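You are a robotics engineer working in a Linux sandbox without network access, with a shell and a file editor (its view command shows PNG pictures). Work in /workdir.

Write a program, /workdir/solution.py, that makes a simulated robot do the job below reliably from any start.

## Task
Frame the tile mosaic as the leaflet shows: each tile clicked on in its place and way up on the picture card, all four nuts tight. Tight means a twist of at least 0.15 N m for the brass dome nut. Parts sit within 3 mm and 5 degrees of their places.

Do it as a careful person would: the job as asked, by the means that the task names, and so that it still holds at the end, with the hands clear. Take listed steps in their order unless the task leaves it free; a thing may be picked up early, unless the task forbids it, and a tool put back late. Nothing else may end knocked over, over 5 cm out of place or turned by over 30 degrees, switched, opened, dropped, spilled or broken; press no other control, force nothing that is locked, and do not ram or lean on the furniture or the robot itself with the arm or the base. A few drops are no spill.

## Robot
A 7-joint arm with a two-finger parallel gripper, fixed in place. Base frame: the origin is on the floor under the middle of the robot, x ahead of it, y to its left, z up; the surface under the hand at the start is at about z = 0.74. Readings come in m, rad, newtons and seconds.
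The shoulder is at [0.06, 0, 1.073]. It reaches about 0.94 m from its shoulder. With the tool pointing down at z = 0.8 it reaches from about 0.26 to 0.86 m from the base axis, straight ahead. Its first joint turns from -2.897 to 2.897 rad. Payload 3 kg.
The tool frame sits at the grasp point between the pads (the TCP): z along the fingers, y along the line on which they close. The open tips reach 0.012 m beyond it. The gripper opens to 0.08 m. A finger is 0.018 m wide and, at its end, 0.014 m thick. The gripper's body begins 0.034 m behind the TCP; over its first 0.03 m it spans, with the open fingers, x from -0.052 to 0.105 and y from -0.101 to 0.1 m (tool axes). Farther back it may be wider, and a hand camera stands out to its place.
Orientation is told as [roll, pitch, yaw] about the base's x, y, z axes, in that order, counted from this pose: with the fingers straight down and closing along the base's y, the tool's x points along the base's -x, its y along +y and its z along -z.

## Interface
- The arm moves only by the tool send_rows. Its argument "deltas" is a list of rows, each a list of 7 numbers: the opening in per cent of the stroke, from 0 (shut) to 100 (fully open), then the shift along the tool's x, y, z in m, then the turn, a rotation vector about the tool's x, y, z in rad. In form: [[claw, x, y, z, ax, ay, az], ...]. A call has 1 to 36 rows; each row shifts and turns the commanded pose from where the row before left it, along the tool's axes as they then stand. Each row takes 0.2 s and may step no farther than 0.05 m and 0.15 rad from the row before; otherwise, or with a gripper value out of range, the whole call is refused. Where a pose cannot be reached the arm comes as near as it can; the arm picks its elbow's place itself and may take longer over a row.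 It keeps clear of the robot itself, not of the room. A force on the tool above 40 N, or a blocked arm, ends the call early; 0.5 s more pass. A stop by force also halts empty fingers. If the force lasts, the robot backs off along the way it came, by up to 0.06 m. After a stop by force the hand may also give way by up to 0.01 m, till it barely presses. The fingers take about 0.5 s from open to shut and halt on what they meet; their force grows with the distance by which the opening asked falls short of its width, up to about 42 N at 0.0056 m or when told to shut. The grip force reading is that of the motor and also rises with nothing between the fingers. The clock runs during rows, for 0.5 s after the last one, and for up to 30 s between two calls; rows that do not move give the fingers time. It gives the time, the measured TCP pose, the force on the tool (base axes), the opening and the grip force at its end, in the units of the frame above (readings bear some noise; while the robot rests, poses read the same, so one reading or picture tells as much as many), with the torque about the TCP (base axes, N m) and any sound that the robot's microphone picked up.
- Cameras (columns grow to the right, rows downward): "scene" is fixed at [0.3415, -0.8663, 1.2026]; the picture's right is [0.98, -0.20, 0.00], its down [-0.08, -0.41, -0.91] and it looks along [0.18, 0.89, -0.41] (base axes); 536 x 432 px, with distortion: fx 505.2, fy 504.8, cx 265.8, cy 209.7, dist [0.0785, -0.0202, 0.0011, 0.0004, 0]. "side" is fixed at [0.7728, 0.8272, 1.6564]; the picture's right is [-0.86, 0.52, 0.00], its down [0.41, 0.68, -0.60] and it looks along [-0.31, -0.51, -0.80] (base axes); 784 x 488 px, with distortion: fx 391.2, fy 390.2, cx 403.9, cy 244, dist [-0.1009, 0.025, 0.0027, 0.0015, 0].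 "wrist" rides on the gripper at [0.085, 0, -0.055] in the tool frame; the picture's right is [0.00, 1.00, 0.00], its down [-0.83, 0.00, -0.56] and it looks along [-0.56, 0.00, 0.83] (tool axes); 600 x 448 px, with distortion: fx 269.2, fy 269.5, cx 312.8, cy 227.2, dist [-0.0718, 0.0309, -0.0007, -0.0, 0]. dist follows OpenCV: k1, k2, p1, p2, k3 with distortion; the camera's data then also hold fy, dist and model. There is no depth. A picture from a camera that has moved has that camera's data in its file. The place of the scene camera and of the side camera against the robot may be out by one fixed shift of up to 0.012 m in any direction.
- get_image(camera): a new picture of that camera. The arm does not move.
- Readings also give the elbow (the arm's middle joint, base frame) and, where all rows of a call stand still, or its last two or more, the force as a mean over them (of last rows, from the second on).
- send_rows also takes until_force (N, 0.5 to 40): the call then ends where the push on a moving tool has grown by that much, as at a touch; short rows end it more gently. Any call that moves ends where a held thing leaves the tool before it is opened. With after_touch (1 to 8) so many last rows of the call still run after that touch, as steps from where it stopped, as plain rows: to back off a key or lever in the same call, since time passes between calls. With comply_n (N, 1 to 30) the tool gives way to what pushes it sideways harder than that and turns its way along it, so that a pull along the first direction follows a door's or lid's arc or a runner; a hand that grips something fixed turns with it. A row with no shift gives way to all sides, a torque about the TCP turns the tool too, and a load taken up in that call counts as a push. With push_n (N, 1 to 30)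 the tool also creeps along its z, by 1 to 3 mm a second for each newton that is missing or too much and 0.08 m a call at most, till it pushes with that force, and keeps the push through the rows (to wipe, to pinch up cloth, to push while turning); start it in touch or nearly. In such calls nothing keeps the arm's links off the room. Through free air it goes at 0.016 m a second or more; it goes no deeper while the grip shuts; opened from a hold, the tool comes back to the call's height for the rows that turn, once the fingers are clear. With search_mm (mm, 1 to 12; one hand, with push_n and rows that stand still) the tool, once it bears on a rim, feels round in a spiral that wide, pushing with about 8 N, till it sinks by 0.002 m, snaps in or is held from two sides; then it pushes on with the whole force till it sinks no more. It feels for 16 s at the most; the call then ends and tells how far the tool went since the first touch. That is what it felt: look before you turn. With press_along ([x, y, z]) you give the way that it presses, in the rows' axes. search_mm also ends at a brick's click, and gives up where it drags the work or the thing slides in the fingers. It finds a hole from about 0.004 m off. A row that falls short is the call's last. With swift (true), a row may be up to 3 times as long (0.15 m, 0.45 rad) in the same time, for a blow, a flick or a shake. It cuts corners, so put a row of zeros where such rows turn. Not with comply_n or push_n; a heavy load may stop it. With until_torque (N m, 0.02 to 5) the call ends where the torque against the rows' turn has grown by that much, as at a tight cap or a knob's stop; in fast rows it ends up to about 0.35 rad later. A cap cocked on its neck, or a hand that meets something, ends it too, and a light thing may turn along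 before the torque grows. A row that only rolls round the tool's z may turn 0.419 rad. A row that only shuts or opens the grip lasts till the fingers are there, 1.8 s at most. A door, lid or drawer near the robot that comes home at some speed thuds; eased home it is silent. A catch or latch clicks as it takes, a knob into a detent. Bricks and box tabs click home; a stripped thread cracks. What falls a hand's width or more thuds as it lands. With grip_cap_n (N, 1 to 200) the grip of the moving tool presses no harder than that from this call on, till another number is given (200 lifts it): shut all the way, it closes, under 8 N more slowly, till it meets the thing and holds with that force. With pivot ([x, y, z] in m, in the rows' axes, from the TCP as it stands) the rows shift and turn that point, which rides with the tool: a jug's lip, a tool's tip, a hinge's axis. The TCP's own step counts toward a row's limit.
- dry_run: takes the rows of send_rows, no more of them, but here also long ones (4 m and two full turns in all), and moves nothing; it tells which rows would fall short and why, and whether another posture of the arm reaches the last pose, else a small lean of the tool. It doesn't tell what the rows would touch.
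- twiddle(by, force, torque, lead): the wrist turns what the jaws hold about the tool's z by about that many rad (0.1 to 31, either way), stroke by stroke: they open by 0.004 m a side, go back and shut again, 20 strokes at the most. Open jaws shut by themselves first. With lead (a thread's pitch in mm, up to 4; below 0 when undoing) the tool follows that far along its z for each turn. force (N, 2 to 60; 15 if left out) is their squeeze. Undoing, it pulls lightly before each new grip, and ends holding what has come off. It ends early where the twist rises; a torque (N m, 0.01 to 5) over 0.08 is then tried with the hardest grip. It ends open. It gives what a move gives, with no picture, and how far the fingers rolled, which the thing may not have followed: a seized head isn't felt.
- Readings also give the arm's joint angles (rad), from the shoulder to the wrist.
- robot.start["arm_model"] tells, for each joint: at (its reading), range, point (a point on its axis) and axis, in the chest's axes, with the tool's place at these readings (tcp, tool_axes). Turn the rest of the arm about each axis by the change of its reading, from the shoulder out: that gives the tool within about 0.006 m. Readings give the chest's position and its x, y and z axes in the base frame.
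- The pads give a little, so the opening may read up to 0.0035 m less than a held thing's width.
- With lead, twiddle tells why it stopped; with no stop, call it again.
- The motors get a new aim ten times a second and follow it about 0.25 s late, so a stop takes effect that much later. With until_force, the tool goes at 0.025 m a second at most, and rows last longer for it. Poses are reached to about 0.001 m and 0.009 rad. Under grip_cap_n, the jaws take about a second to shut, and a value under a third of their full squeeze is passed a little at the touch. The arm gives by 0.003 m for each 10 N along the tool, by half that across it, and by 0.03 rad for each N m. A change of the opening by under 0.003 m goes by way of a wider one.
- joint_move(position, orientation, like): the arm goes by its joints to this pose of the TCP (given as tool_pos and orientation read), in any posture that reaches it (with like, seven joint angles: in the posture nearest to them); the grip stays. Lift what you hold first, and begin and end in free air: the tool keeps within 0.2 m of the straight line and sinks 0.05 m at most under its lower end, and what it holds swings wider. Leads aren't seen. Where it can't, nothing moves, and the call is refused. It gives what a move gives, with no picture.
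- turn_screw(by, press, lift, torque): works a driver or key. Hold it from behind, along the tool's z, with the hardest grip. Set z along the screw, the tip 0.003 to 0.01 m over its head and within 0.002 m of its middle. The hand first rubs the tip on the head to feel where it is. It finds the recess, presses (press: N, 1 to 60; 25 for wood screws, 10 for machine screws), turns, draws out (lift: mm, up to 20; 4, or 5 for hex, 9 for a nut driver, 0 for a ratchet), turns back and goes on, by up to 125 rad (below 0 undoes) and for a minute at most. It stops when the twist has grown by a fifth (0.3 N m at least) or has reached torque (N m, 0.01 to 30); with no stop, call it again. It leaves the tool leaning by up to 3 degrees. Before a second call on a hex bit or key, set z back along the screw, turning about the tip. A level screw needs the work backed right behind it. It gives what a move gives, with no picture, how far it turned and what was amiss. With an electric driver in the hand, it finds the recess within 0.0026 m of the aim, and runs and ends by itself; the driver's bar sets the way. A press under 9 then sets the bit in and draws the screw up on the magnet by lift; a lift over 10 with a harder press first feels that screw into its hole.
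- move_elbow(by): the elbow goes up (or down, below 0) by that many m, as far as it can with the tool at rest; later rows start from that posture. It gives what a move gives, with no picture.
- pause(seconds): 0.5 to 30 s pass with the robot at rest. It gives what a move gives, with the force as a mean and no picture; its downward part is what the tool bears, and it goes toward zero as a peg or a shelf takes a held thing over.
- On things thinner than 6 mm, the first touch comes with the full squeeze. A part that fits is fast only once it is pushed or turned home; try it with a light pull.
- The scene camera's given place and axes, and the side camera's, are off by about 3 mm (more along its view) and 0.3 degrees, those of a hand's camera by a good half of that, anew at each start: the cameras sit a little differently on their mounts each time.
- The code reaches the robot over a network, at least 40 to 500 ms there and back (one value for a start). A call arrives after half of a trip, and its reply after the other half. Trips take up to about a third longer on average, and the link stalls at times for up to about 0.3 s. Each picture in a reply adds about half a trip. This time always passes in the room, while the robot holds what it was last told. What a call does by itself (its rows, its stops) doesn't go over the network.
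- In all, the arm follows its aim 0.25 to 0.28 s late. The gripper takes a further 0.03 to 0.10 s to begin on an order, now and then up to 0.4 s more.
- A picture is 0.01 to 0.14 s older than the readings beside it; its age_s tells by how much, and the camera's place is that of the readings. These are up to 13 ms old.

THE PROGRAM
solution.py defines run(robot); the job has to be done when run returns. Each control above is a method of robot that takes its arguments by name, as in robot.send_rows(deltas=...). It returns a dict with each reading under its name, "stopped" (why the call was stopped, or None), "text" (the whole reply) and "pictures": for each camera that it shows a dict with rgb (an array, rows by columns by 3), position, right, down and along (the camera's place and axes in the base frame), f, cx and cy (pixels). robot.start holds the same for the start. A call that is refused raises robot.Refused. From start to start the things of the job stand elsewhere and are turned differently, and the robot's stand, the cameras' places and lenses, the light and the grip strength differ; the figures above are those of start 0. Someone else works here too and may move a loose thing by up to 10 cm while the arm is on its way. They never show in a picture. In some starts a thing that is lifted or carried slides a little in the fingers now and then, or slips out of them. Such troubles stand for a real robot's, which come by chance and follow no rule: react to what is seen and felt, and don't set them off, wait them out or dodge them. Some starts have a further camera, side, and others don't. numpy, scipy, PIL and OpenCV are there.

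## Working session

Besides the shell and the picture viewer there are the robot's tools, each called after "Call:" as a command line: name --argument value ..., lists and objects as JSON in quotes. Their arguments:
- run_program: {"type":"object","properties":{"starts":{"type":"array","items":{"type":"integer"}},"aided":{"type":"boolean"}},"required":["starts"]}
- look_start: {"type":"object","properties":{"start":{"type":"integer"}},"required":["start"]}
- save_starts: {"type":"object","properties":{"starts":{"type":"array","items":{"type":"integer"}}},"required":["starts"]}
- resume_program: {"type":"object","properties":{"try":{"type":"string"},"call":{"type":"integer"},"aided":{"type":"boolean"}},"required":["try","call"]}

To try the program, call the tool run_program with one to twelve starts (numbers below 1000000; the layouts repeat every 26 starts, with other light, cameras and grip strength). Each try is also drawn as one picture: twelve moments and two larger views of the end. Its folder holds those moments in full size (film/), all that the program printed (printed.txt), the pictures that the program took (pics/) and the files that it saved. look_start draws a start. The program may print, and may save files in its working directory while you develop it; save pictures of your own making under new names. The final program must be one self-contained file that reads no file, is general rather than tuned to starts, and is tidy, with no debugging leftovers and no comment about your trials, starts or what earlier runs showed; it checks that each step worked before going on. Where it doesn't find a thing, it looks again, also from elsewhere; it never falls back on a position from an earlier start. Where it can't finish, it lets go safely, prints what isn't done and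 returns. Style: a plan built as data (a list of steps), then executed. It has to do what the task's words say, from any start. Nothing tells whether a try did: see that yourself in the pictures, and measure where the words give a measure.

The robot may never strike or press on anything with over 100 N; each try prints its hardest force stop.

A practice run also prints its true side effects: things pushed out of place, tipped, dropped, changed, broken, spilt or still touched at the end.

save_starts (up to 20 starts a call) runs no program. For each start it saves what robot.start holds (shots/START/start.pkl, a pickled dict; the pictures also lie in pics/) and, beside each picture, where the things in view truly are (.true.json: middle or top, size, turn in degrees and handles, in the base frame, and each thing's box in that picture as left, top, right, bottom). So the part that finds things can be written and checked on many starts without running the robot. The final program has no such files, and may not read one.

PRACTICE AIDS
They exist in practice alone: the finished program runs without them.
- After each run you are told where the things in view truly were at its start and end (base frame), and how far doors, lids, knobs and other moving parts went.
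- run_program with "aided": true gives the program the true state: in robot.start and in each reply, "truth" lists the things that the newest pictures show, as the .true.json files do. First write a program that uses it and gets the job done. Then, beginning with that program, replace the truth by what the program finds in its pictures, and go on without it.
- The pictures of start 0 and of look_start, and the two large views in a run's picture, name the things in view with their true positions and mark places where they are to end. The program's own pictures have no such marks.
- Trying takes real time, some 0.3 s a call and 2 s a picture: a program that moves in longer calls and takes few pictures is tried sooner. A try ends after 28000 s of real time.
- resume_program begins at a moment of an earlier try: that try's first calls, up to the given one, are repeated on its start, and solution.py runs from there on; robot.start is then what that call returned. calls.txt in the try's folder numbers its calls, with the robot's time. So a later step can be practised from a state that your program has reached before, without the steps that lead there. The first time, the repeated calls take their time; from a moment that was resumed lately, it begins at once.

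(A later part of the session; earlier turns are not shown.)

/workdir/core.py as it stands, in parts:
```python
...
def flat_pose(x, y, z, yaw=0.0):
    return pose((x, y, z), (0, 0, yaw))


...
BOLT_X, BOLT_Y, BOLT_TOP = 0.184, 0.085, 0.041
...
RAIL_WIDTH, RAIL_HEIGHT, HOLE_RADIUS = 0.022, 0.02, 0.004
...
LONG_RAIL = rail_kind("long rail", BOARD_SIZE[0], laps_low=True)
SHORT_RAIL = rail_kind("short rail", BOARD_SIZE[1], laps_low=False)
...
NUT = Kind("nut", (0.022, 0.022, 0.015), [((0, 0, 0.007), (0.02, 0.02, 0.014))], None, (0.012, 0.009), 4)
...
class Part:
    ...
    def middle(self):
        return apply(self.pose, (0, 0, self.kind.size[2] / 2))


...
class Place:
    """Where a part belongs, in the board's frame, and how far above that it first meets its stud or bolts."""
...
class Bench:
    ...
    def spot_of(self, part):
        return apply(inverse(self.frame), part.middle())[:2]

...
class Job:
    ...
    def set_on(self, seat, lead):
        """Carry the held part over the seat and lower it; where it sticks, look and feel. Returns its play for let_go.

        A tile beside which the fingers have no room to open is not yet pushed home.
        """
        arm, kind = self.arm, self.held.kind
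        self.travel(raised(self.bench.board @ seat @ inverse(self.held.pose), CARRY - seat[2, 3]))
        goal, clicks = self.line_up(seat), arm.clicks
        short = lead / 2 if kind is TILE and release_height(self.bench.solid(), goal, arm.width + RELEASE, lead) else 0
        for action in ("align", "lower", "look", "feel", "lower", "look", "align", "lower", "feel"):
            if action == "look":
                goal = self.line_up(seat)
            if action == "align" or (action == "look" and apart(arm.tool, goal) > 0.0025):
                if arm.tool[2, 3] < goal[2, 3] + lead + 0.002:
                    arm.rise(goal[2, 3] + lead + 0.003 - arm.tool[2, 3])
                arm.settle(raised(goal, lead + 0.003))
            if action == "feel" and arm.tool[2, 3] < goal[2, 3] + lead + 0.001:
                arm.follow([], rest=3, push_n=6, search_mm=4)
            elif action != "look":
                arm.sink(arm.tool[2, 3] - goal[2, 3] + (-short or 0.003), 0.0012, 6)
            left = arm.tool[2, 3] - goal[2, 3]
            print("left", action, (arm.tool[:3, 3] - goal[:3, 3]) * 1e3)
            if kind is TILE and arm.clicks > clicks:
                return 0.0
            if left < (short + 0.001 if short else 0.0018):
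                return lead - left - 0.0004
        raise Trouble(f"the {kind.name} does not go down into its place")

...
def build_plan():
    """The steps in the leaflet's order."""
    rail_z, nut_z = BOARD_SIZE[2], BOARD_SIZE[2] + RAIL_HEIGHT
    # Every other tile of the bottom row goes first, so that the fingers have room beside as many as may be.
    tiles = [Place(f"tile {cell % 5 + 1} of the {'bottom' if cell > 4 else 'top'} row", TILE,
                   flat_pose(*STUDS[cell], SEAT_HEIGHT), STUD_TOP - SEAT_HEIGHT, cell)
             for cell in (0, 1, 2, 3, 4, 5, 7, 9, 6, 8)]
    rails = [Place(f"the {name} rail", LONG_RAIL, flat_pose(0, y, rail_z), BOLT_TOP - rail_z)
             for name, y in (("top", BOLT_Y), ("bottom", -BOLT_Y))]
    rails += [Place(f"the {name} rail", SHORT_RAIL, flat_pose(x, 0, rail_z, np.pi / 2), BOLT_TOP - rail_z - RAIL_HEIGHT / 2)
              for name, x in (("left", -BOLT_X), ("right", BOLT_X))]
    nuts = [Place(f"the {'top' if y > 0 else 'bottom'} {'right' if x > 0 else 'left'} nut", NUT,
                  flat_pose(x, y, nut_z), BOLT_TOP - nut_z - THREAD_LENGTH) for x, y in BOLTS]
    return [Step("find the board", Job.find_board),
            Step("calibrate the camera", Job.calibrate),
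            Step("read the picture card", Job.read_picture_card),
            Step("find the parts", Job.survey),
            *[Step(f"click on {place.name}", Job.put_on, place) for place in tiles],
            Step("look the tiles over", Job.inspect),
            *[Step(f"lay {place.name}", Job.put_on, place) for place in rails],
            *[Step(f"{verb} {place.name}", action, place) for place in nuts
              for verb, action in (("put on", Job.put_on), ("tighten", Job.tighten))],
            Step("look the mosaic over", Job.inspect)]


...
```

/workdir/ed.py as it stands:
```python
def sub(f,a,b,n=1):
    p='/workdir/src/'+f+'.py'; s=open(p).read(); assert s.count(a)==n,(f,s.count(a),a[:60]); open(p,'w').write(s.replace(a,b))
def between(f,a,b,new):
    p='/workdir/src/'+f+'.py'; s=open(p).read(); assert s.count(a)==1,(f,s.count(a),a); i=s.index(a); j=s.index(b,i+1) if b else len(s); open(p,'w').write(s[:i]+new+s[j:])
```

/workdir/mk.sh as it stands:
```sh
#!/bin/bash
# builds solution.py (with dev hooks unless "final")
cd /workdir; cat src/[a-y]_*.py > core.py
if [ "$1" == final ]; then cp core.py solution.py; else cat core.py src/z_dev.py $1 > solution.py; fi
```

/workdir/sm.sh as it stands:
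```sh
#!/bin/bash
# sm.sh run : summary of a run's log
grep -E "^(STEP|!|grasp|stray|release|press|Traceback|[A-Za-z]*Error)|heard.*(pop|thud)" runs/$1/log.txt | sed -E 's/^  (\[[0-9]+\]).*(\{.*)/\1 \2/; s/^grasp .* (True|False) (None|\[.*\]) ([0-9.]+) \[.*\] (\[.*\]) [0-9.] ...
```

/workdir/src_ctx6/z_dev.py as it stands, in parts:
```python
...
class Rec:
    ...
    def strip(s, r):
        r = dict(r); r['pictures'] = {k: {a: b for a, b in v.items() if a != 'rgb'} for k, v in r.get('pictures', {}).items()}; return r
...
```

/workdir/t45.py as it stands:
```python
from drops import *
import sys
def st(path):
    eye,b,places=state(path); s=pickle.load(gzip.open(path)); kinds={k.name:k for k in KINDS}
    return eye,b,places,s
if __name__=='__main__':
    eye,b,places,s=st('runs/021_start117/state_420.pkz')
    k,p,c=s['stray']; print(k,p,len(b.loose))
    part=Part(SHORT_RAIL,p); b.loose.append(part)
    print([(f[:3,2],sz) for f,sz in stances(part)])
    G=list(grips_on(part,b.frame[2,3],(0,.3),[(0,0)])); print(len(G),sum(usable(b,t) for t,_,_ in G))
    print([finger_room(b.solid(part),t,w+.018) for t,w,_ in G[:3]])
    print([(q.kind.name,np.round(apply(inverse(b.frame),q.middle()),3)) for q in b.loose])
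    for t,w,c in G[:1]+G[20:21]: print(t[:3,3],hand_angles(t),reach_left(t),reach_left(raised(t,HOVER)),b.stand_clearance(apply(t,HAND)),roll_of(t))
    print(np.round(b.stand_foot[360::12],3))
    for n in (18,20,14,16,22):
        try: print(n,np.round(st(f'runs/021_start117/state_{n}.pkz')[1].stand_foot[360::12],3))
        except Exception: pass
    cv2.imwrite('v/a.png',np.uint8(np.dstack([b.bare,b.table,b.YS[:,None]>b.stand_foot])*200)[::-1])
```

```bash
cd /workdir && cat > t48.py <<'E'
import re,glob,sys,numpy as np,collections
C=collections.defaultdict(list)
for f in sorted(glob.glob(sys.argv[1]+'/log.txt')):
    kind=None; seq=[]
    for l in open(f):
        if l.startswith('held'): kind=l[5:l.index('[')].strip()
        if l.startswith('left'): seq.append((l.split()[1][:2],[round(float(x),1) for x in re.findall(r'-?\d+\.?\d*(?:e-?\d+)?',l)]))
        if (l.startswith('release') or l.startswith('!')) and seq: C[kind].append((f[5:17],seq)); seq=[]
for k,v in C.items():
    print(k,len(v),'first-time',sum(len(s)==1 for _,s in v),'lateral',np.round(np.percentile([np.hypot(*s[0][1][:2]) for _,s in v],[50,90,100]),1))
    for n,s in v:
        if len(s)>1: print('   ',n,s[0][1],' '.join(f'{a}{p[2]}' for a,p in s[1:]))
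E
python3 t48.py 'runs/0[23][0-9]_*'
```

```text
tile 131 first-time 95 lateral [0.6 1.1 1.8]
    020_start105 [0.7, -0.4, 5.3] lo0.0 al-0.1
    020_start105 [-0.6, -0.3, 0.5] al-0.0 al4.5 lo3.6 lo3.9 fe-0.2 al-0.1 al0.4 al0.2 al0.1
    020_start105 [0.7, -0.3, 4.8] lo5.0 lo5.1 fe-0.0
    020_start107 [0.1, 0.4, -0.1] al0.0 al0.5 al-0.2 al0.0 al-0.0 al4.9
    020_start108 [0.9, -0.1, 4.4] lo0.3 al0.1 al0.8 al-0.1 al-0.2 al4.3 lo0.2 al0.3 al0.2 al1.2
    020_start108 [0.1, -1.1, 4.8] lo0.1 al4.8 lo0.7
    020_start108 [0.5, 0.3, 4.6] lo-0.1
    020_start108 [0.9, 0.2, 5.0] lo4.8 lo5.1 fe0.2
    020_start108 [1.0, -0.2, 5.1] lo5.3 lo5.7 fe0.3
    020_start109 [0.2, 0.0, -0.0] al5.0 lo0.3 al0.0
    020_start109 [-0.0, 0.0, -0.1] al-0.2 al4.6 lo0.2
    021_start110 [0.2, 0.5, 4.4] lo4.1 lo4.6 fe0.3
    021_start110 [0.5, -0.3, 5.3] lo4.8 lo4.6 fe0.5
    021_start110 [0.6, -0.1, 4.8] lo1.7
    021_start112 [1.5, 0.3, 4.9] lo4.9 lo5.0 fe0.2
    021_start112 [-0.3, -0.5, 5.1] lo4.9 lo5.2 fe0.0
    021_start112 [0.1, 0.5, 4.9] lo4.9 lo4.9 fe0.1
    021_start112 [-0.6, -0.9, 4.8] lo4.3 lo4.4 fe0.4
    021_start114 [1.1, 0.6, 5.3] lo4.8 lo4.7 fe-0.0
    021_start117 [0.6, 0.1, 4.7] lo-0.3
    021_start117 [-0.0, 0.3, 4.8] lo4.4 lo4.3 fe0.1
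    021_start117 [0.9, 0.8, 5.0] lo1.9
    035_start134 [0.6, -0.0, 4.5] lo4.4 lo4.2 fe-0.6
    035_start134 [-0.1, -1.1, 5.7] lo4.0 lo4.4 fe-0.2
    035_start134 [0.7, -0.1, 4.2] lo-0.2
    035_start139 [0.9, 0.5, 5.5] lo5.3 lo5.7 fe0.7
    035_start139 [0.3, -0.5, 4.6] lo0.0
    035_start139 [-0.3, -0.7, 4.8] lo1.5
    035_start145 [0.3, -0.2, 4.9] lo-0.0
    035_start148 [1.0, 0.2, 5.0] lo4.9 lo4.8 fe0.2
    035_start148 [-1.3, 0.4, 5.9] lo5.0 lo5.2 fe0.0
    035_start150 [-0.8, 0.2, 4.9] lo0.0
    035_start150 [0.4, 0.9, 5.3] lo0.2
    035_start150 [-1.0, -1.5, 5.9] lo5.9 lo5.5 fe-0.1
    035_start150 [1.5, 0.9, 5.8] lo0.3
    035_start150 [1.2, 0.1, 4.8] lo2.7
long rail 25 first-time 20 lateral [0.8 1.6 2.8]
    020_start105 [0.6, -0.5, 4.6] lo1.0 al-0.0 al-0.1
    021_start114 [-0.1, 1.8, 11.1] lo-0.7
    021_start120 [0.7, 0.5, 28.2] lo28.2 lo28.0 fe-0.4
    035_start134 [0.9, -0.1, 17.6] lo1.8 lo2.0 fe-0.9
    035_start150 [-2.8, -0.0, 18.6] lo3.3 lo2.4 fe-1.1
short rail 24 first-time 10 lateral [0.7 1.3 2. ]
    020_start105 [0.5, 0.0, 16.5] lo16.2 lo17.1 fe6.5 lo6.5 lo5.6 al5.8 lo5.7 fe-0.4
    021_start112 [0.1, 0.5, 9.8] lo9.8 lo9.8 fe-0.2
    021_start117 [0.0, 0.3, 9.6] lo4.9 lo3.9 fe-1.6
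    021_start120 [0.1, 0.2, 6.5] lo5.5 lo5.5 fe-0.4
    021_start120 [0.3, 0.6, 15.6] lo15.7 lo21.7 fe18.4 lo18.7 lo21.5 al9.8 lo5.4 fe-0.3
    022_start117 [0.8, -0.2, 5.6] lo5.6 lo4.9 fe-0.6
    035_start134 [0.7, -0.6, 7.8] lo4.2 lo4.5 fe-1.0
    035_start134 [-0.6, -0.0, 4.7] lo4.7 lo4.8 fe-0.8
    035_start139 [0.8, -0.2, 8.5] lo8.7 lo8.4 fe4.8 lo4.9 lo5.6 al6.4 lo6.0 fe5.6
    035_start139 [0.2, -0.1, 9.9] lo9.9 lo9.8 fe-0.1
    035_start145 [0.5, -0.8, 8.5] lo8.0 lo8.1 fe-0.4
    035_start148 [1.4, -0.0, 8.3] lo0.3
    035_start148 [-1.1, 0.5, 9.9] lo9.9 lo9.8 fe-0.3
    035_start150 [1.9, 0.5, 18.3] lo18.1 lo18.0 fe10.7 lo10.7 lo10.6 al18.2 lo17.9 fe5.0
nut 37 first-time 36 lateral [0.7 1.3 1.7]
    020_start105 [-0.5, -0.3, -0.1] al0.1
```

```bash
cd /workdir && cat > e1.py <<'E'
from ed import *
sub('g_job','''        for action in ("align", "lower", "look", "feel", "lower", "look", "align", "lower", "feel"):''',
'''        for count, action in enumerate(("align", "lower", "look", "feel", "feel", "look", "align", "feel", "feel")):''')
sub('g_job','''            if left < (short + 0.001 if short else 0.0018):''','''            if left < (short + 0.001 if short else 0.0008 if kind is NUT and count < 3 else 0.0018):''')
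sub('h_plan','''    rails = [Place(f"the {name} rail", LONG_RAIL, flat_pose(0, y, rail_z), BOLT_TOP - rail_z)
             for name, y in (("top", BOLT_Y), ("bottom", -BOLT_Y))]
    rails += [Place(f"the {name} rail", SHORT_RAIL, flat_pose(x, 0, rail_z, np.pi / 2), BOLT_TOP - rail_z - RAIL_HEIGHT / 2)
              for name, x in (("left", -BOLT_X), ("right", BOLT_X))]
''','''    # The rails go toward the outer side of their play on the bolts, so that their laps clear each other's shoulders.
    rail_x, rail_y = BOLT_X + 0.0005, BOLT_Y + 0.0005
    rails = [Place(f"the {name} rail", LONG_RAIL, flat_pose(0, y, rail_z), BOLT_TOP - rail_z)
             for name, y in (("top", rail_y), ("bottom", -rail_y))]
    rails += [Place(f"the {name} rail", SHORT_RAIL, flat_pose(x, 0, rail_z, np.pi / 2), BOLT_TOP - rail_z - RAIL_HEIGHT / 2)
              for name, x in (("left", -rail_x), ("right", rail_x))]
''')
E
python3 e1.py; ./mk.sh; ./sm.sh 035_start139 | tail -22 | head -12; cat > t49.py <<'E'
from t45 import *
eye,b,places,s=st('runs/035_start139/state_655.pkz')
print([(q.kind.name,np.round(q.middle(),3),np.round(b.spot_of(q),3)) for q in b.loose])
cv2.imwrite('v/a.png',np.uint8(np.dstack([b.bare,b.table,b.YS[:,None]>b.stand_foot])*200)[::-1])
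E
python3 t49.py; ls runs/035_start139/*.pkz | tail -30 | tr '\n' ' ' | sed 's#runs/035_start139/##g'
```

```text
STEP put on the top right nut 647
! INJECT ('nut', 15) 654
! put on the top right nut: the part has slipped from the jaws
STEP put on the top right nut 655
stray 0.76 [-13.4654 2.0215 15.308 ] 1.62 False False
! put on the top right nut: the nut cannot be gripped where it lies
STEP put on the top right nut 674
stray 0.9 [ 3.8031 102.7855 10.7942] 1.54 False False
! put on the top right nut: the nut cannot be gripped where it lies
STEP put on the top right nut 692
stray 0.84 [ 1.7909 102.1518 11.0244] 1.63 False False
! put on the top right nut: the nut cannot be gripped where it lies
[('nut', array([0.864, 0.007, 0.747]), array([-0.466,  0.082])), ('nut', array([ 0.003, -0.494,  0.747]), array([ 0.497, -0.174]))]
state_12.pkz state_139.pkz state_147.pkz state_194.pkz state_20.pkz state_208.pkz state_216.pkz state_248.pkz state_277.pkz state_28.pkz state_337.pkz state_342.pkz state_355.pkz state_408.pkz state_452.pkz state_514.pkz state_525.pkz state_54.pkz state_557.pkz state_565.pkz state_592.pkz state_647.pkz state_655.pkz state_674.pkz state_692.pkz state_70.pkz state_701.pkz state_710.pkz state_719.pkz state_86.pkz 
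```

```bash
cd /workdir && wc -l src/* && ls runs | tail -20
```

```text
   279 src/a_base.py
   204 src/b_view.py
   238 src/c_spot.py
   166 src/d_arm.py
   160 src/e_bench.py
   100 src/e_stray.py
   286 src/f_grasp.py
   470 src/g_job.py
    65 src/h_plan.py
    62 src/z_dev.py
  2030 total
021_start120
022_start117
023_start110
024_start110
025_start110
026_start110
027_start110
028_start110
029_start110
030_start110
031_start110
032_start110
033_start110
034_start110
035_start134
035_start137
035_start139
035_start145
035_start148
035_start150
```

```bash
cd /workdir && cat src/e_stray.py
```

```text
# ---------------------------------------------------------------- finding a part that has fallen

def spot_strays(bench, views, kind, point):
    """Rough poses, the likeliest first, of parts of this kind near the point, at any height and any way up."""
    near = np.linalg.norm(plane(bench.frame, bench.XS, bench.YS, 0)[..., :2] - point[:2], axis=-1) < 0.14 + kind.size[0] / 2
    near &= bench.YS[:, None] < bench.stand_foot + 0.01
    relief, spotted = bench.relief(), []
    for top in np.arange(0.011, 0.056, 0.012 if kind in RAILS else 0.005):
        rgbs, tints, sights = map(np.array, zip(*(bench.resample(view, top) for view in views)))
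        free = (sights.sum(0) >= min(2, len(views))) & (relief < top - 0.005) & near

        def agreed(layers):
            return (layers * sights).sum(0) / np.maximum(sights.sum(0), 1)

        def add(spots, depth, turn=(0, 0, 0)):
            for *_, row, column, yaw, score in spots:
                frame = bench.frame @ flat_pose(bench.XS[0] + CELL * column, bench.YS[0] + CELL * row,
                                                max(top, 2 * depth) - depth - kind.size[2] / 2, yaw)
                spotted.append(Part(kind, frame, score).turned(turn))

        if kind is NUT:
            add(spot_nuts(agreed(brassiness(tints)) ** 2, free, 0.25, 0.7), 0.004)
        elif kind is TILE:
            field = agreed(np.array([edge_field(rgb) for rgb in rgbs]))
            add(spot_outlines(field, free, TILE_SIDE, TILE_SIDE), TILE_HEIGHT / 2)
            if top > TILE_SIDE - 0.003:
                add(spot_outlines(field, free, TILE_SIDE, TILE_HEIGHT), TILE_SIDE / 2, (np.pi / 2, 0, 0))
        else:
            add(spot_rails(agreed(brownness(tints)), free, [kind]), RAIL_HEIGHT / 2)
    return sorted(spotted, key=lambda part: -part.quality)


def ways_up(part):
    """The ways in which a part that was spotted from above may lie."""
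    eighths = np.arange(8) * np.pi / 4
    if part.kind is NUT:
        return [part] + [part.turned(np.pi / 2 * np.array([np.cos(a), np.sin(a), 0])) for a in eighths]
    if part.kind is TILE:
        return [part] + [part.turned(0.25 * np.array([np.cos(a), np.sin(a), 0])) for a in eighths[::2]]
    return [part.turned((a, 0, 0)) for a in eighths]


def shows_thread(views, nut):
    """Whether the middle of the nut's top is much darker than its rim."""
    points = apply(nut.pose, [(radius * np.cos(a), radius * np.sin(a), NUT.size[2])
                              for radius, a in zip([0] + [0.0066] * 12, np.arange(13) * np.pi / 6)])
    light = np.array([view.colours(points, 0.001)[0].sum(1) for view in views if view.sees(points[:1])])
    return len(light) > 0 and np.median(light[:, 0] / np.median(light[:, 1:], axis=1)) < 0.7


def identified(matcher, views, tile):
    """The tile with the cell and the axes that its pattern shows. If it shows none, it lies face down and has no cell."""
    best, likeness = None, np.zeros((len(matcher.YAWS), len(STUDS)))
    for side, view in itertools.product((tile, tile.turned((np.pi, 0, 0))), views):
        if view.sees(side.middle()) and unit(view.camera[:3, 3] - side.middle()) @ side.pose[:3, 2] > 0.25:
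            seen = matcher.face(view, side)
            if seen.max() > likeness.max():
                best, likeness = side, seen
    yaw, cell = np.unravel_index(likeness.argmax(), likeness.shape)
    print('   face', cell, round(likeness.max(), 2))
    if likeness.max() < 0.62:
        return tile.turned((np.pi, 0, 0))
    quarters = np.round(matcher.YAWS[yaw] / (np.pi / 2))
    return Part(TILE, best.turned((0, 0, quarters * np.pi / 2)).pose, tile.quality, cell)


def locate_stray(bench, views, stray):
    """The part that fell, measured where it now lies; None if the views do not show it."""
    kind, others, found = stray.kind, bench.parts(), []

    def merit(part):
        return part.quality - apart(part.pose, stray.pose) + (0.06 if kind is NUT and tilt_of(part.pose) < 0.5 else 0)

    def fitted(guess):
        close = [other for other in others if distance_to(other.solid(), guess.footprint()).min() < 0.04]
        return max((measure(views, way, LOOSE, close, (0.006, 0.004, 0.003, 0.002, 0.001)) for way in ways_up(guess)), key=merit)

    for guess in spot_strays(bench, views, kind, stray.middle())[:4 if kind in RAILS else 20]:
        if not any(np.linalg.norm(guess.middle() - part.middle()) < 0.012 and part.quality > 0.75 for part in found):
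            found.append(fitted(guess))
    found.sort(key=merit, reverse=True)
    for part in sorted(found + [fitted(part) for part in found[:2]], key=merit, reverse=True):
        if (part.quality < 0.55 or bench.stand_clearance(part.middle()) < 0.002
                or distance_to([block for other in others for block in other.solid()], part.core()).min() < 0.0005):
            continue
        print('  ', np.round(apply(inverse(bench.frame), part.middle()) * 1e3), round(tilt_of(part.pose), 2), round(part.quality, 2))
        if kind is NUT and tilt_of(part.pose) < 0.8 and shows_thread(views, part):
            part = part.turned((np.pi, 0, 0))
        elif kind is TILE:
            part = identified(bench.matcher, views, part)
            if part.cell is None and part.quality > 0.72:
                part.cell = stray.cell
        if part.cell == stray.cell:
            gap = part.corners()[:, 2].min() - bench.frame[2, 3]
            return part.moved(pose((0, 0, -gap))) if gap < 0.004 else part
        if part.cell is not None:
            others.append(part)
    return None
```

```bash
cd /workdir && cat src/g_job.py
```

```text
# ---------------------------------------------------------------- the job

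SIGHT = unit(np.array([0, -0.15, 1]))       # the camera's ray midway between the picture's top and the fingers
IN_HAND = {TILE: (0.001, 0.0005, 0.001, 0.002, 0.02, 0.003), NUT: (0.001, 0.0005, 0.001, 0, 0, 0),
           SHORT_RAIL: (0.001, 0.0005, 0.001, 0.002, 0.02, 0.01), LONG_RAIL: (0.001, 0.0005, 0.001, 0.002, 0.02, 0.01)}


class Job:
    """The steps of the plan. Each checks its own result and raises Trouble where that is not as it should be."""

    def __init__(self, robot):
        self.arm, self.eye = Arm(robot), Eye()
        self.bench = None
        self.held = None        # the part in the hand, with its pose in the tool's frame
        self.stray = None       # a part that got away or may lie badly, with the pose at which it was last known
        self.done = set()       # the steps whose result holds

    # ------------------------------------------------------------ getting about and looking

    def travel(self, goal):
        """Go to a pose above the parts."""
        self.arm.unwind()
        self.arm.move(*(best_way(self.bench, self.arm.tool, goal, self.held) if self.bench else [goal]), rest=3)

    def look(self, tool=None):
        if tool is not None:
            self.travel(tool)
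        return self.eye.view(self.arm.picture(), self.arm.reading)

    def viewpoint(self, target, distance, yaw, steepest=0.5):
        """The pose from which the camera looks at the target as steeply as reach and room allow, or None."""
        for lean in np.arange(steepest, -0.7, -0.1):
            turned = hand_pose((0, 0, 0), yaw, lean)
            tool = pose(target - apply(turned @ CAMERA, distance * SIGHT)) @ turned
            if (in_reach(tool, 0.02) and apply(tool, HAND)[:, 2].min() > TABLE_GUESS + 0.12
                    and (not self.bench or self.bench.stand_clearance(apply(tool, HAND)) > 0.03)):
                return tool
        return None

    def looks(self, *aims):
        """A view from each of the viewpoints that can be had, taken only as it is asked for."""
        for aim in aims:
            tool = self.viewpoint(*aim)
            if tool is not None:
                yield self.look(tool)

    def spot_aim(self, x, y, distance, roll=0.0, steepest=0.5, z=0.0):
        """What viewpoint takes, for a point given in the bench's frame."""
        target = apply(self.bench.frame, (x, y, z))
        return target, distance, bearing(target) + roll, steepest

    # ------------------------------------------------------------ getting to know the table

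    def find_board(self):
        first = 0.7 * bearing(self.arm.tool[:3, 3])
        aims = [((SHOULDER[0] + r * np.cos(angle), r * np.sin(angle), TABLE_GUESS), 0.49, angle, 0.35)
                for r in (0.53, 0.68) for angle in (first, 0.7, 0.0, -0.7, -1.4, 1.4)]
        for view in self.looks(*aims):
            board = spot_board(view)
            if board is not None:
                bench = Bench(board)
                if bench.measure_board([view], (0.006, 0.006, 0.006, 0, 0, 0.03), (0.006, 0.004, 0.003, 0.0015, 0.001)) > 0.55:
                    self.bench = Bench(bench.board)
                    return
        raise Trouble("the board is nowhere to be seen")

    def calibrate(self):
        """Find the camera's true mount and the board's pose together, from views all round the board."""
        bench = self.bench
        views = list(self.looks(self.spot_aim(0, -0.02, 0.24, np.pi, 0.35), self.spot_aim(0, -0.02, 0.26, np.pi / 2, 0.1),
                                self.spot_aim(0, -0.02, 0.24, 0, 0.1), self.spot_aim(0, 0, 0.3, 0, -0.4),
                                self.spot_aim(0, -0.02, 0.28, -1.3, -0.3)))

        def fit(board):
            change, support = fit_edges(views, bench.board_edges(),
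                                        lambda x, view: inverse(view.tool @ CAMERA @ nudge(x[6:])) @ board @ nudge(x),
                                        [0.004] * 3 + [0.0003, 0.0003, 0.01] + [0.002] * 3 + [0.004] * 3,
                                        (0.005, 0.003, 0.002, 0.0015, 0.001, 0.001))
            return support, board @ nudge(change), CAMERA @ nudge(change[6:])

        support, board, mount = max((fit(guess) for guess in [bench.board, *map(spot_board, views)] if guess is not None),
                                    key=lambda result: result[0])
        print("calib", len(views), support)
        if len(views) < 4 or support < 0.6:
            raise Trouble("the views of the board do not agree")
        self.eye.mount = mount
        self.bench = Bench(board)
        self.bench.map_table(views)

    def read_picture_card(self):
        ahead = yaw_of(self.bench.frame) + np.pi / 2
        aims = [(apply(self.bench.frame, (x, 0.2, 0.09)), distance, ahead, lean)
                for distance, lean in ((0.3, -0.45), (0.36, -0.25)) for x in (0.19, 0.3, 0.05, -0.2)]
        for view in self.looks(*aims):
            cells = read_card(view)
            if cells:
                self.bench.matcher = TileMatcher(cells)
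                return
        raise Trouble("the picture card cannot be read")

    def survey(self):
        """Find all loose parts anew; while some are lacking, look from further places."""
        bench = self.bench
        side = 1 if apply(inverse(bench.frame), self.arm.tool[:3, 3])[0] > 0 else -1
        views = list(self.looks(*(self.spot_aim(side * x, y, 0.45) for x, y in ((0.44, 0), (0, -0.12), (-0.44, 0)))))
        bench.loose = []
        bench.map_table(views)
        bench.take_stock(views)
        further = self.looks(*(self.spot_aim(side * x, y, 0.36, roll, 0.3) for roll in (1.3, -1.3)
                               for x, y in ((-0.42, -0.08), (0, -0.1), (0.42, -0.08))))
        while any(bench.lacking(kind) for kind in KINDS) and (view := next(further, None)):
            bench.take_stock([view])

    def search(self, part, spot, distance):
        """The part as it shows from all round a spot in the bench's frame, or None."""
        bench = self.bench
        aims = [self.spot_aim(*spot, distance, roll, 0.2, 0.02) for roll in (-1.5, 0, 1.5, 3, 0.7, -0.7)]
        views = list(itertools.islice(self.looks(*aims), 4))
        if len(views) < 2:
            return None
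        bench.measure_board(views)
        return locate_stray(bench, views, Part(part.kind, bench.frame @ pose((*spot, 0)), cell=part.cell))

    def find_again(self, part):
        """Strike a part off the loose ones and look for it, from where it was last known and then further afield."""
        bench = self.bench
        bench.loose = [other for other in bench.loose if other is not part]
        here, close = bench.spot_of(part), 0.32 if part.kind is LONG_RAIL else 0.24
        afield = sorted(lattice(span(0.44, 0.22), [-0.13, 0.07]), key=lambda spot: np.linalg.norm(spot - here))
        for spot, distance in [(here, close), (here, close + 0.07), *((spot, 0.32) for spot in afield)]:
            found = self.search(part, spot, distance)
            if found and np.linalg.norm(bench.spot_of(found) - spot) > 0.06:
                found = self.search(part, bench.spot_of(found), close) or found
            if found:
                return found
        raise Trouble(f"the {part.kind.name} is lost")

    def seek_stray(self, place):
        """Look for the stray. It is astray no more if it is in the place or lies flat on the table."""
        bench = self.bench
        found = self.find_again(self.stray)
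        seat, flat = bench.seat_under(found, place), bench.lying_flat(found)
        print("stray", round(found.quality, 2), apply(inverse(bench.frame), found.middle()) * 1e3, round(tilt_of(found.pose), 2), seat is not None, bool(flat))
        if seat is not None:
            bench.fitted[place] = Part(found.kind, seat, cell=found.cell)
        else:
            bench.loose.append(flat or found)
        self.stray = None if flat or seat is not None else found

    def doubt(self, part, reason):
        """The part is not as was thought. A stray will be sought anew, any other together with all loose parts."""
        self.bench.loose = [other for other in self.bench.loose if self.stray and other is not part]
        return Trouble(reason)

    def lose(self, place, reason):
        """The part in the place is not as it should be: it is a stray, and the steps for the place are to be done again."""
        self.stray = self.bench.fitted.pop(place).moved(self.bench.board)
        self.done = {step for step in self.done if step.place is not place}
        self.arm.clicks = min(self.arm.clicks, sum(other.kind is TILE for other in self.bench.fitted))
        return Trouble(reason)

    # ------------------------------------------------------------ taking and laying down

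    def hover(self, grasp):
        """Look closely at the part, for it may have been moved, and open the jaws just above it. Returns the tool's goal."""
        arm, bench, part = self.arm, self.bench, grasp.part
        others = [other for other in bench.parts() if other is not part and apart(other.pose, part.pose) < 0.3]
        views = []
        arm.claw = 100.0
        if part.kind in RAILS:
            across = min((yaw_of(part.pose) + side * np.pi / 2 for side in (1, -1)),
                         key=lambda yaw: abs(wrap(yaw - bearing(part.middle()))))
            views += self.looks((part.middle(), 0.07 + part.kind.size[0] / 2, across, 0.4))
        views.append(self.look(raised(grasp.tool, HOVER)))
        found = measure(views, part, others=others, reaches=(0.007, 0.004, 0.002, 0.001))
        quality = measure(views[-1:], found, LOOSE if self.stray else LYING, others, (0.002, 0.001)).quality
        print("close", round(quality, 2), (found.middle() - part.middle()) * 1e3)
        if quality < 0.5 or (part.kind is TILE and tilt_of(part.pose) < 0.5 and bench.matcher.contradicts(views[-1], found)):
            raise self.doubt(part, f"the {part.kind.name} does not lie as it did")
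        tool = found.pose @ inverse(part.pose) @ grasp.tool
        part.pose = found.pose
        arm.claw = 100 * grasp.opening / STROKE
        arm.settle(raised(tool, 0.024), within=0.001)
        return tool

    def drag(self, grasp):
        """Press the finger tips on the part and draw it along."""
        arm, part = self.arm, grasp.part
        self.hover(grasp)
        if not arm.sink(0.032, 0.002, 3):
            raise self.doubt(part, f"the fingers do not meet the {part.kind.name}")
        start = arm.tool
        arm.follow([pose(share * grasp.stroke) @ start for share in np.linspace(0, 1, 23)[1:]], push_n=6)
        part.pose = pose((*(arm.tool - start)[:2, 3], 0)) @ part.pose
        arm.rise(HOVER, 0.02)
        if part is not self.stray:
            found = self.find_again(part)
            self.bench.loose.append(self.bench.lying_flat(found) or found)

    def take(self, grasp):
        """Grip the part and lift it."""
        arm, bench, part = self.arm, self.bench, grasp.part
        tool = self.hover(grasp)
        bench.misses.append(tool)
        if arm.sink(arm.tool[2, 3] - tool[2, 3], 0.003, 6) and arm.tool[2, 3] > tool[2, 3] + 0.002:
            raise self.doubt(part, f"a finger met something beside the {part.kind.name}")
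        arm.grip(GENTLE_GRIP)
        if abs(arm.width - part.kind.size[1] + 0.001) > 0.0035:
            raise self.doubt(part, f"the jaws shut to {arm.width:.3f} m, not on the {part.kind.name}")
        if part.kind in RAILS:
            arm.grip(FULL_GRIP)
        bench.loose.remove(part)
        bench.misses.clear()
        self.held, self.stray, arm.load = gripped(part, arm.tool), None, arm.width
        arm.move(raised(arm.tool, 0.01), raised(arm.tool, CARRY), rest=0, step=0.015)

    def measure_held(self, view):
        """Measure how the part sits in the jaws, for it may have slid; tells whether the view bears that out."""
        kind = self.held.kind
        jaws = pose(self.held.pose[:3, 3])
        solid = Part(kind, np.eye(4)).solid() if kind in RAILS else ()

        def fit(start, reaches):
            def placed(change):
                return jaws @ start @ nudge(change) @ inverse(jaws) @ self.held.pose
            change, support = fit_edges([view], kind.edges, lambda x, view: inverse(self.eye.mount) @ placed(x),
                                        IN_HAND[kind], reaches, solid)
            return Part(kind, placed(change), support, self.held.cell)

        best = fit(np.eye(4), (0.001, 0.0007, 0.0005))
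        first = best.quality
        if best.quality < 0.8:
            slid = max((fit(pose((x, 0, z), (0, tip, 0)), (0.003, 0.002, 0.001, 0.0005))
                        for x, z, tip in lattice([0, -0.004, 0.004], [0, 0.004], [0] if kind is NUT else [0, -0.12, 0.12])),
                       key=lambda part: part.quality)
            best = slid if slid.quality > best.quality + 0.1 else best
        change = inverse(jaws) @ best.pose @ inverse(self.held.pose) @ jaws
        print("held", kind.name, change[:3, 3] * 1e3, turn_of(change) * 1e3, round(first, 2), round(best.quality, 2))
        if best.quality > 0.45:
            self.held = best
        return best.quality > 0.45

    def let_go(self, wider=RELEASE, play=0.0):
        """Open the jaws and draw them up.

        Beside a tile a finger has no room to open. The part is then raised, by no more than the play that it has on its
        stud or bolts, and let slide down.
        """
        arm = self.arm
        lift = release_height(self.bench.solid(), arm.tool, arm.width + wider, play)
        print("release", lift, round(play, 4))
        if lift:
            arm.rise(lift, 0.004)
        self.held = arm.load = None
        arm.set_jaws(arm.width + (LEAST_OPENING if lift is None else wider))
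        arm.move(raised(arm.tool, 0.016), raised(arm.tool, HOVER), rest=3, step=0.01)

    def set_down(self, depth=0.15):
        """Lower what is held until it touches, by the depth at most, and let go of it."""
        if self.held:
            self.arm.sink(depth, 0.0012, 3)
            self.stray = self.held.moved(self.arm.tool)
            self.let_go(0.03)

    def lay_aside(self):
        """Set the held part down on a free place, turned as far toward the right way up as the hand can."""
        arm, bench = self.arm, self.bench
        table = bench.frame[2, 3]
        tool = spot_to_lay(bench, self.held, arm.tool)
        if tool is None:
            raise Trouble(f"there is no room to lay the {self.held.kind.name} down")
        known = self.measure_held(self.look(raised(tool, CARRY)))
        laid = self.held.moved(tool)
        gap = 0.006 + max(0, table - laid.corners()[:, 2].min())
        if arm.sink(CARRY - gap, 0.004, 3) and known and arm.tool[2, 3] > tool[2, 3] + gap + 0.002:
            bench.table[bench.cells(laid.footprint(0.01))] = False
            raise Trouble(f"something lies where the {laid.kind.name} was to be laid")
        self.set_down(arm.tool[2, 3] - tool[2, 3] + (0.008 if laid.corners()[:, 2].min() < table + 0.004 else 0))

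    # ------------------------------------------------------------ fitting

    def choose_grasp(self, place):
        """The next move toward filling the place: to fit a part if that can be done, else to roll, fetch or drag one."""
        bench = self.bench
        if not self.stray and not any(place.takes(part) for part in bench.loose):
            self.survey()
        parts = [self.stray] if self.stray else [part for part in bench.loose if place.takes(part)]
        if not parts:
            self.stray = Part(place.kind, bench.board @ place.seat, cell=place.cell)
            raise Trouble(f"no {place.kind.name} for it lies on the table")
        options = ([grasp for part in parts if not self.stray and (grasp := grasp_to_fit(bench, part, place, self.arm.tool))]
                   or [grasp for part in parts if part.kind in RAILS and (grasp := way_to_roll(bench, part))]
                   or [grasp for part in parts if (grasp := grasp_to_fetch(bench, part))]
                   or [grasp for part in parts if (grasp := way_to_drag(bench, part))])
        if not options:
            bench.misses.clear()
            raise self.doubt(parts[0], f"the {place.kind.name} cannot be gripped where it lies")
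        grasp = min(options, key=lambda grasp: grasp.cost + apart(grasp.part.pose, bench.board @ place.seat))
        print("grasp", place.name, grasp.seat is not None, grasp.stroke, round(grasp.cost, 2), grasp.tool[:3, 3], hand_angles(grasp.tool), grasp.opening)
        return grasp

    def line_up(self, seat):
        """Look at the held part and the board; returns the pose of the tool that puts the part in its seat."""
        bench, name = self.bench, self.held.kind.name
        view = self.look()
        if not self.measure_held(view):
            raise Trouble(f"the {name} does not show in the jaws as it should")
        support = bench.measure_board([view], held=self.held.moved(view.tool))
        print("board", round(support, 2), (inverse(bench.frame) @ bench.board)[:3, 3] * 1e3, yaw_of(inverse(bench.frame) @ bench.board) * 1e3)
        goal = bench.board @ seat @ inverse(self.held.pose)
        if np.abs(hand_angles(goal)[1:]).max() > 0.12:
            raise Trouble(f"the {name} has turned in the jaws")
        return goal

    def set_on(self, seat, lead):
        """Carry the held part over the seat and lower it; where it sticks, look and feel. Returns its play for let_go.

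        A tile beside which the fingers have no room to open is not yet pushed home.
        """
        arm, kind = self.arm, self.held.kind
        self.travel(raised(self.bench.board @ seat @ inverse(self.held.pose), CARRY - seat[2, 3]))
        goal, clicks = self.line_up(seat), arm.clicks
        short = lead / 2 if kind is TILE and release_height(self.bench.solid(), goal, arm.width + RELEASE, lead) else 0
        for count, action in enumerate(("align", "lower", "look", "feel", "feel", "look", "align", "feel", "feel")):
            if action == "look":
                goal = self.line_up(seat)
            if action == "align" or (action == "look" and apart(arm.tool, goal) > 0.0025):
                if arm.tool[2, 3] < goal[2, 3] + lead + 0.002:
                    arm.rise(goal[2, 3] + lead + 0.003 - arm.tool[2, 3])
                arm.settle(raised(goal, lead + 0.003))
            if action == "feel" and arm.tool[2, 3] < goal[2, 3] + lead + 0.001:
                arm.follow([], rest=3, push_n=6, search_mm=4)
            elif action != "look":
                arm.sink(arm.tool[2, 3] - goal[2, 3] + (-short or 0.003), 0.0012, 6)
            left = arm.tool[2, 3] - goal[2, 3]
            print("left", action, (arm.tool[:3, 3] - goal[:3, 3]) * 1e3)
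            if kind is TILE and arm.clicks > clicks:
                return 0.0
            if left < (short + 0.001 if short else 0.0008 if kind is NUT and count < 3 else 0.0018):
                return lead - left - 0.0004
        raise Trouble(f"the {kind.name} does not go down into its place")

    def sits_right(self, place, views):
        """Whether one of the views shows the part that is noted for the place, sitting there the right way up."""
        bench = self.bench
        others = [part.moved(bench.board) for other, part in bench.fitted.items() if other is not place]
        part = bench.fitted[place].moved(bench.board)
        for view in views:
            found = measure([view], part, (0.001, 0.001, 0.001, 0.01, 0.01, 0.01), others, (0.002, 0.0015, 0.001))
            miss = inverse(part.pose) @ found.pose
            print("confirm", place.name, round(found.quality, 2), miss[:3, 3] * 1e3, turn_of(miss) * 1e3)
            if (found.quality > 0.5 and np.linalg.norm(miss[:3, 3]) < 0.003 and np.linalg.norm(turn_of(miss)) < 0.06
                    and not (part.kind is TILE and bench.matcher.contradicts(view, found))):
                return True
        return False

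    def views_of(self, point):
        """Views of a point on the board, the first from where the hand is; each measures the board anew."""
        x, y, z = point
        for view in itertools.chain([self.look()], self.looks(*(self.spot_aim(x, y, 0.2, roll, 0.2, z) for roll in (0, 1.5, 3)))):
            self.bench.measure_board([view])
            yield view

    def confirm(self, place):
        """Make sure that the part which is noted for the place shows in its seat."""
        if not self.sits_right(place, self.views_of(self.bench.fitted[place].pose[:3, 3])):
            raise self.lose(place, f"the {place.kind.name} does not sit right")

    def put_on(self, place):
        """Bring a part, by way of other spots if need be, and leave it in its place."""
        for _ in range(8):
            if self.stray:
                self.seek_stray(place)
            if place in self.bench.fitted:
                self.press_tiles()
                self.confirm(place)
                return
            grasp = self.choose_grasp(place)
            if grasp.stroke is not None:
                self.drag(grasp)
                continue
            self.take(grasp)
            if grasp.seat is None:
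                self.lay_aside()
            else:
                self.let_go(play=self.set_on(grasp.seat, place.lead))
                self.bench.fitted[place] = Part(place.kind, grasp.seat, cell=place.cell)
        raise Trouble(f"the {place.kind.name} does not come to lie so that it can be fitted")

    def press_tiles(self):
        """While a tile has not clicked or has sprung off, press on the tiles with the finger tips, the nearest first."""
        arm, bench = self.arm, self.bench
        tiles = sorted((bench.board @ place.seat for place in bench.fitted if place.kind is TILE),
                       key=lambda seat: apart(seat, arm.tool))
        for seat in tiles:
            if arm.clicks >= len(tiles):
                break
            print("press", arm.clicks, len(tiles))
            touch = easiest_press(bench, apply(seat, (0, 0, TILE_HEIGHT + TIP)), arm.tool)
            arm.claw = 0.0
            self.travel(raised(touch, 0.035))
            arm.move(raised(touch, 0.005), step=0.015)
            arm.sink(0.012, 0.001, 9)
            arm.rise(0.035, 0.02)
        arm.clicks = len(tiles)

    def turn_nut(self, place, axis, grip, torque, most):
        """Screw the nut on stroke by stroke, by so many radians at most; tells whether the twist rose to the torque."""
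        arm = self.arm
        low, high = widest_stroke(self.bench, axis)
        while most > 0:
            arm.roll(roll_of(arm.tool) - high, 0.4)
            arm.settle(hand_pose(axis, bearing(axis) + high), within=0.001)
            arm.grip(GENTLE_GRIP)
            if abs(arm.width - NUT.size[1]) > 0.003:
                raise self.lose(place, "the jaws do not find the nut on its bolt")
            if grip != GENTLE_GRIP:
                arm.grip(grip)
            stroke = min(high - low, most)
            stopped = arm.roll(stroke, 0.3 if grip == GENTLE_GRIP else 0.15, until_torque=torque)
            arm.set_jaws(NUT.size[1] + 0.008)
            most -= stroke
            if stopped and "torque" in stopped:
                return True
        return False

    def tighten(self, place):
        """Run the nut down with a gentle grip, then draw it tight with the hardest."""
        arm, bench = self.arm, self.bench
        axis = apply(bench.board @ place.seat, (0, 0, TIP + 0.003))
        over = hand_pose(axis, bearing(axis) + np.clip(roll_of(arm.tool), *widest_stroke(bench, axis)))
        arm.claw = 100 * (NUT.size[1] + 0.008) / STROKE
        self.travel(raised(over, 0.045))
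        arm.settle(raised(over, 0.024), within=0.001)
        if arm.sink(arm.tool[2, 3] - axis[2], 0.003, 6) and arm.tool[2, 3] > axis[2] + 0.003:
            raise self.lose(place, "a finger met the nut")
        self.turn_nut(place, axis, GENTLE_GRIP, 0.1, 48)
        tight = self.turn_nut(place, axis, FULL_GRIP, 0.2, 20)
        if tight:
            self.turn_nut(place, axis, FULL_GRIP, 0.3, 1.5)
        arm.move(raised(arm.tool, HOVER), rest=3, step=0.02)
        bench.fitted[place].pose = place.seat
        self.confirm(place)
        if not tight:
            raise Trouble("the nut does not come tight")

    def inspect(self):
        """Draw the hand back and look over all that is on the board."""
        bench = self.bench
        self.press_tiles()
        views = list(self.looks(*(self.spot_aim(x, -0.02, 0.28, 0, 0.2) for x in (-0.1, 0.1))))
        bench.measure_board(views)
        for place in list(bench.fitted):
            if not self.sits_right(place, views):
                self.confirm(place)

    def recover(self):
        """Come back to a state from which any step can begin: the hand empty and above the parts."""
        arm = self.arm
        if self.held and not arm.load:
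            self.stray, self.held = self.held.moved(arm.tool), None
        if not self.held and arm.claw == 0:
            arm.set_jaws(arm.width + 0.006)
        if self.bench and arm.tool[2, 3] < self.bench.frame[2, 3] + HOVER:
            arm.rise(self.bench.frame[2, 3] + HOVER + 0.012 - arm.tool[2, 3])
        if self.held:
            self.lay_aside()
        arm.claw = 100.0
```

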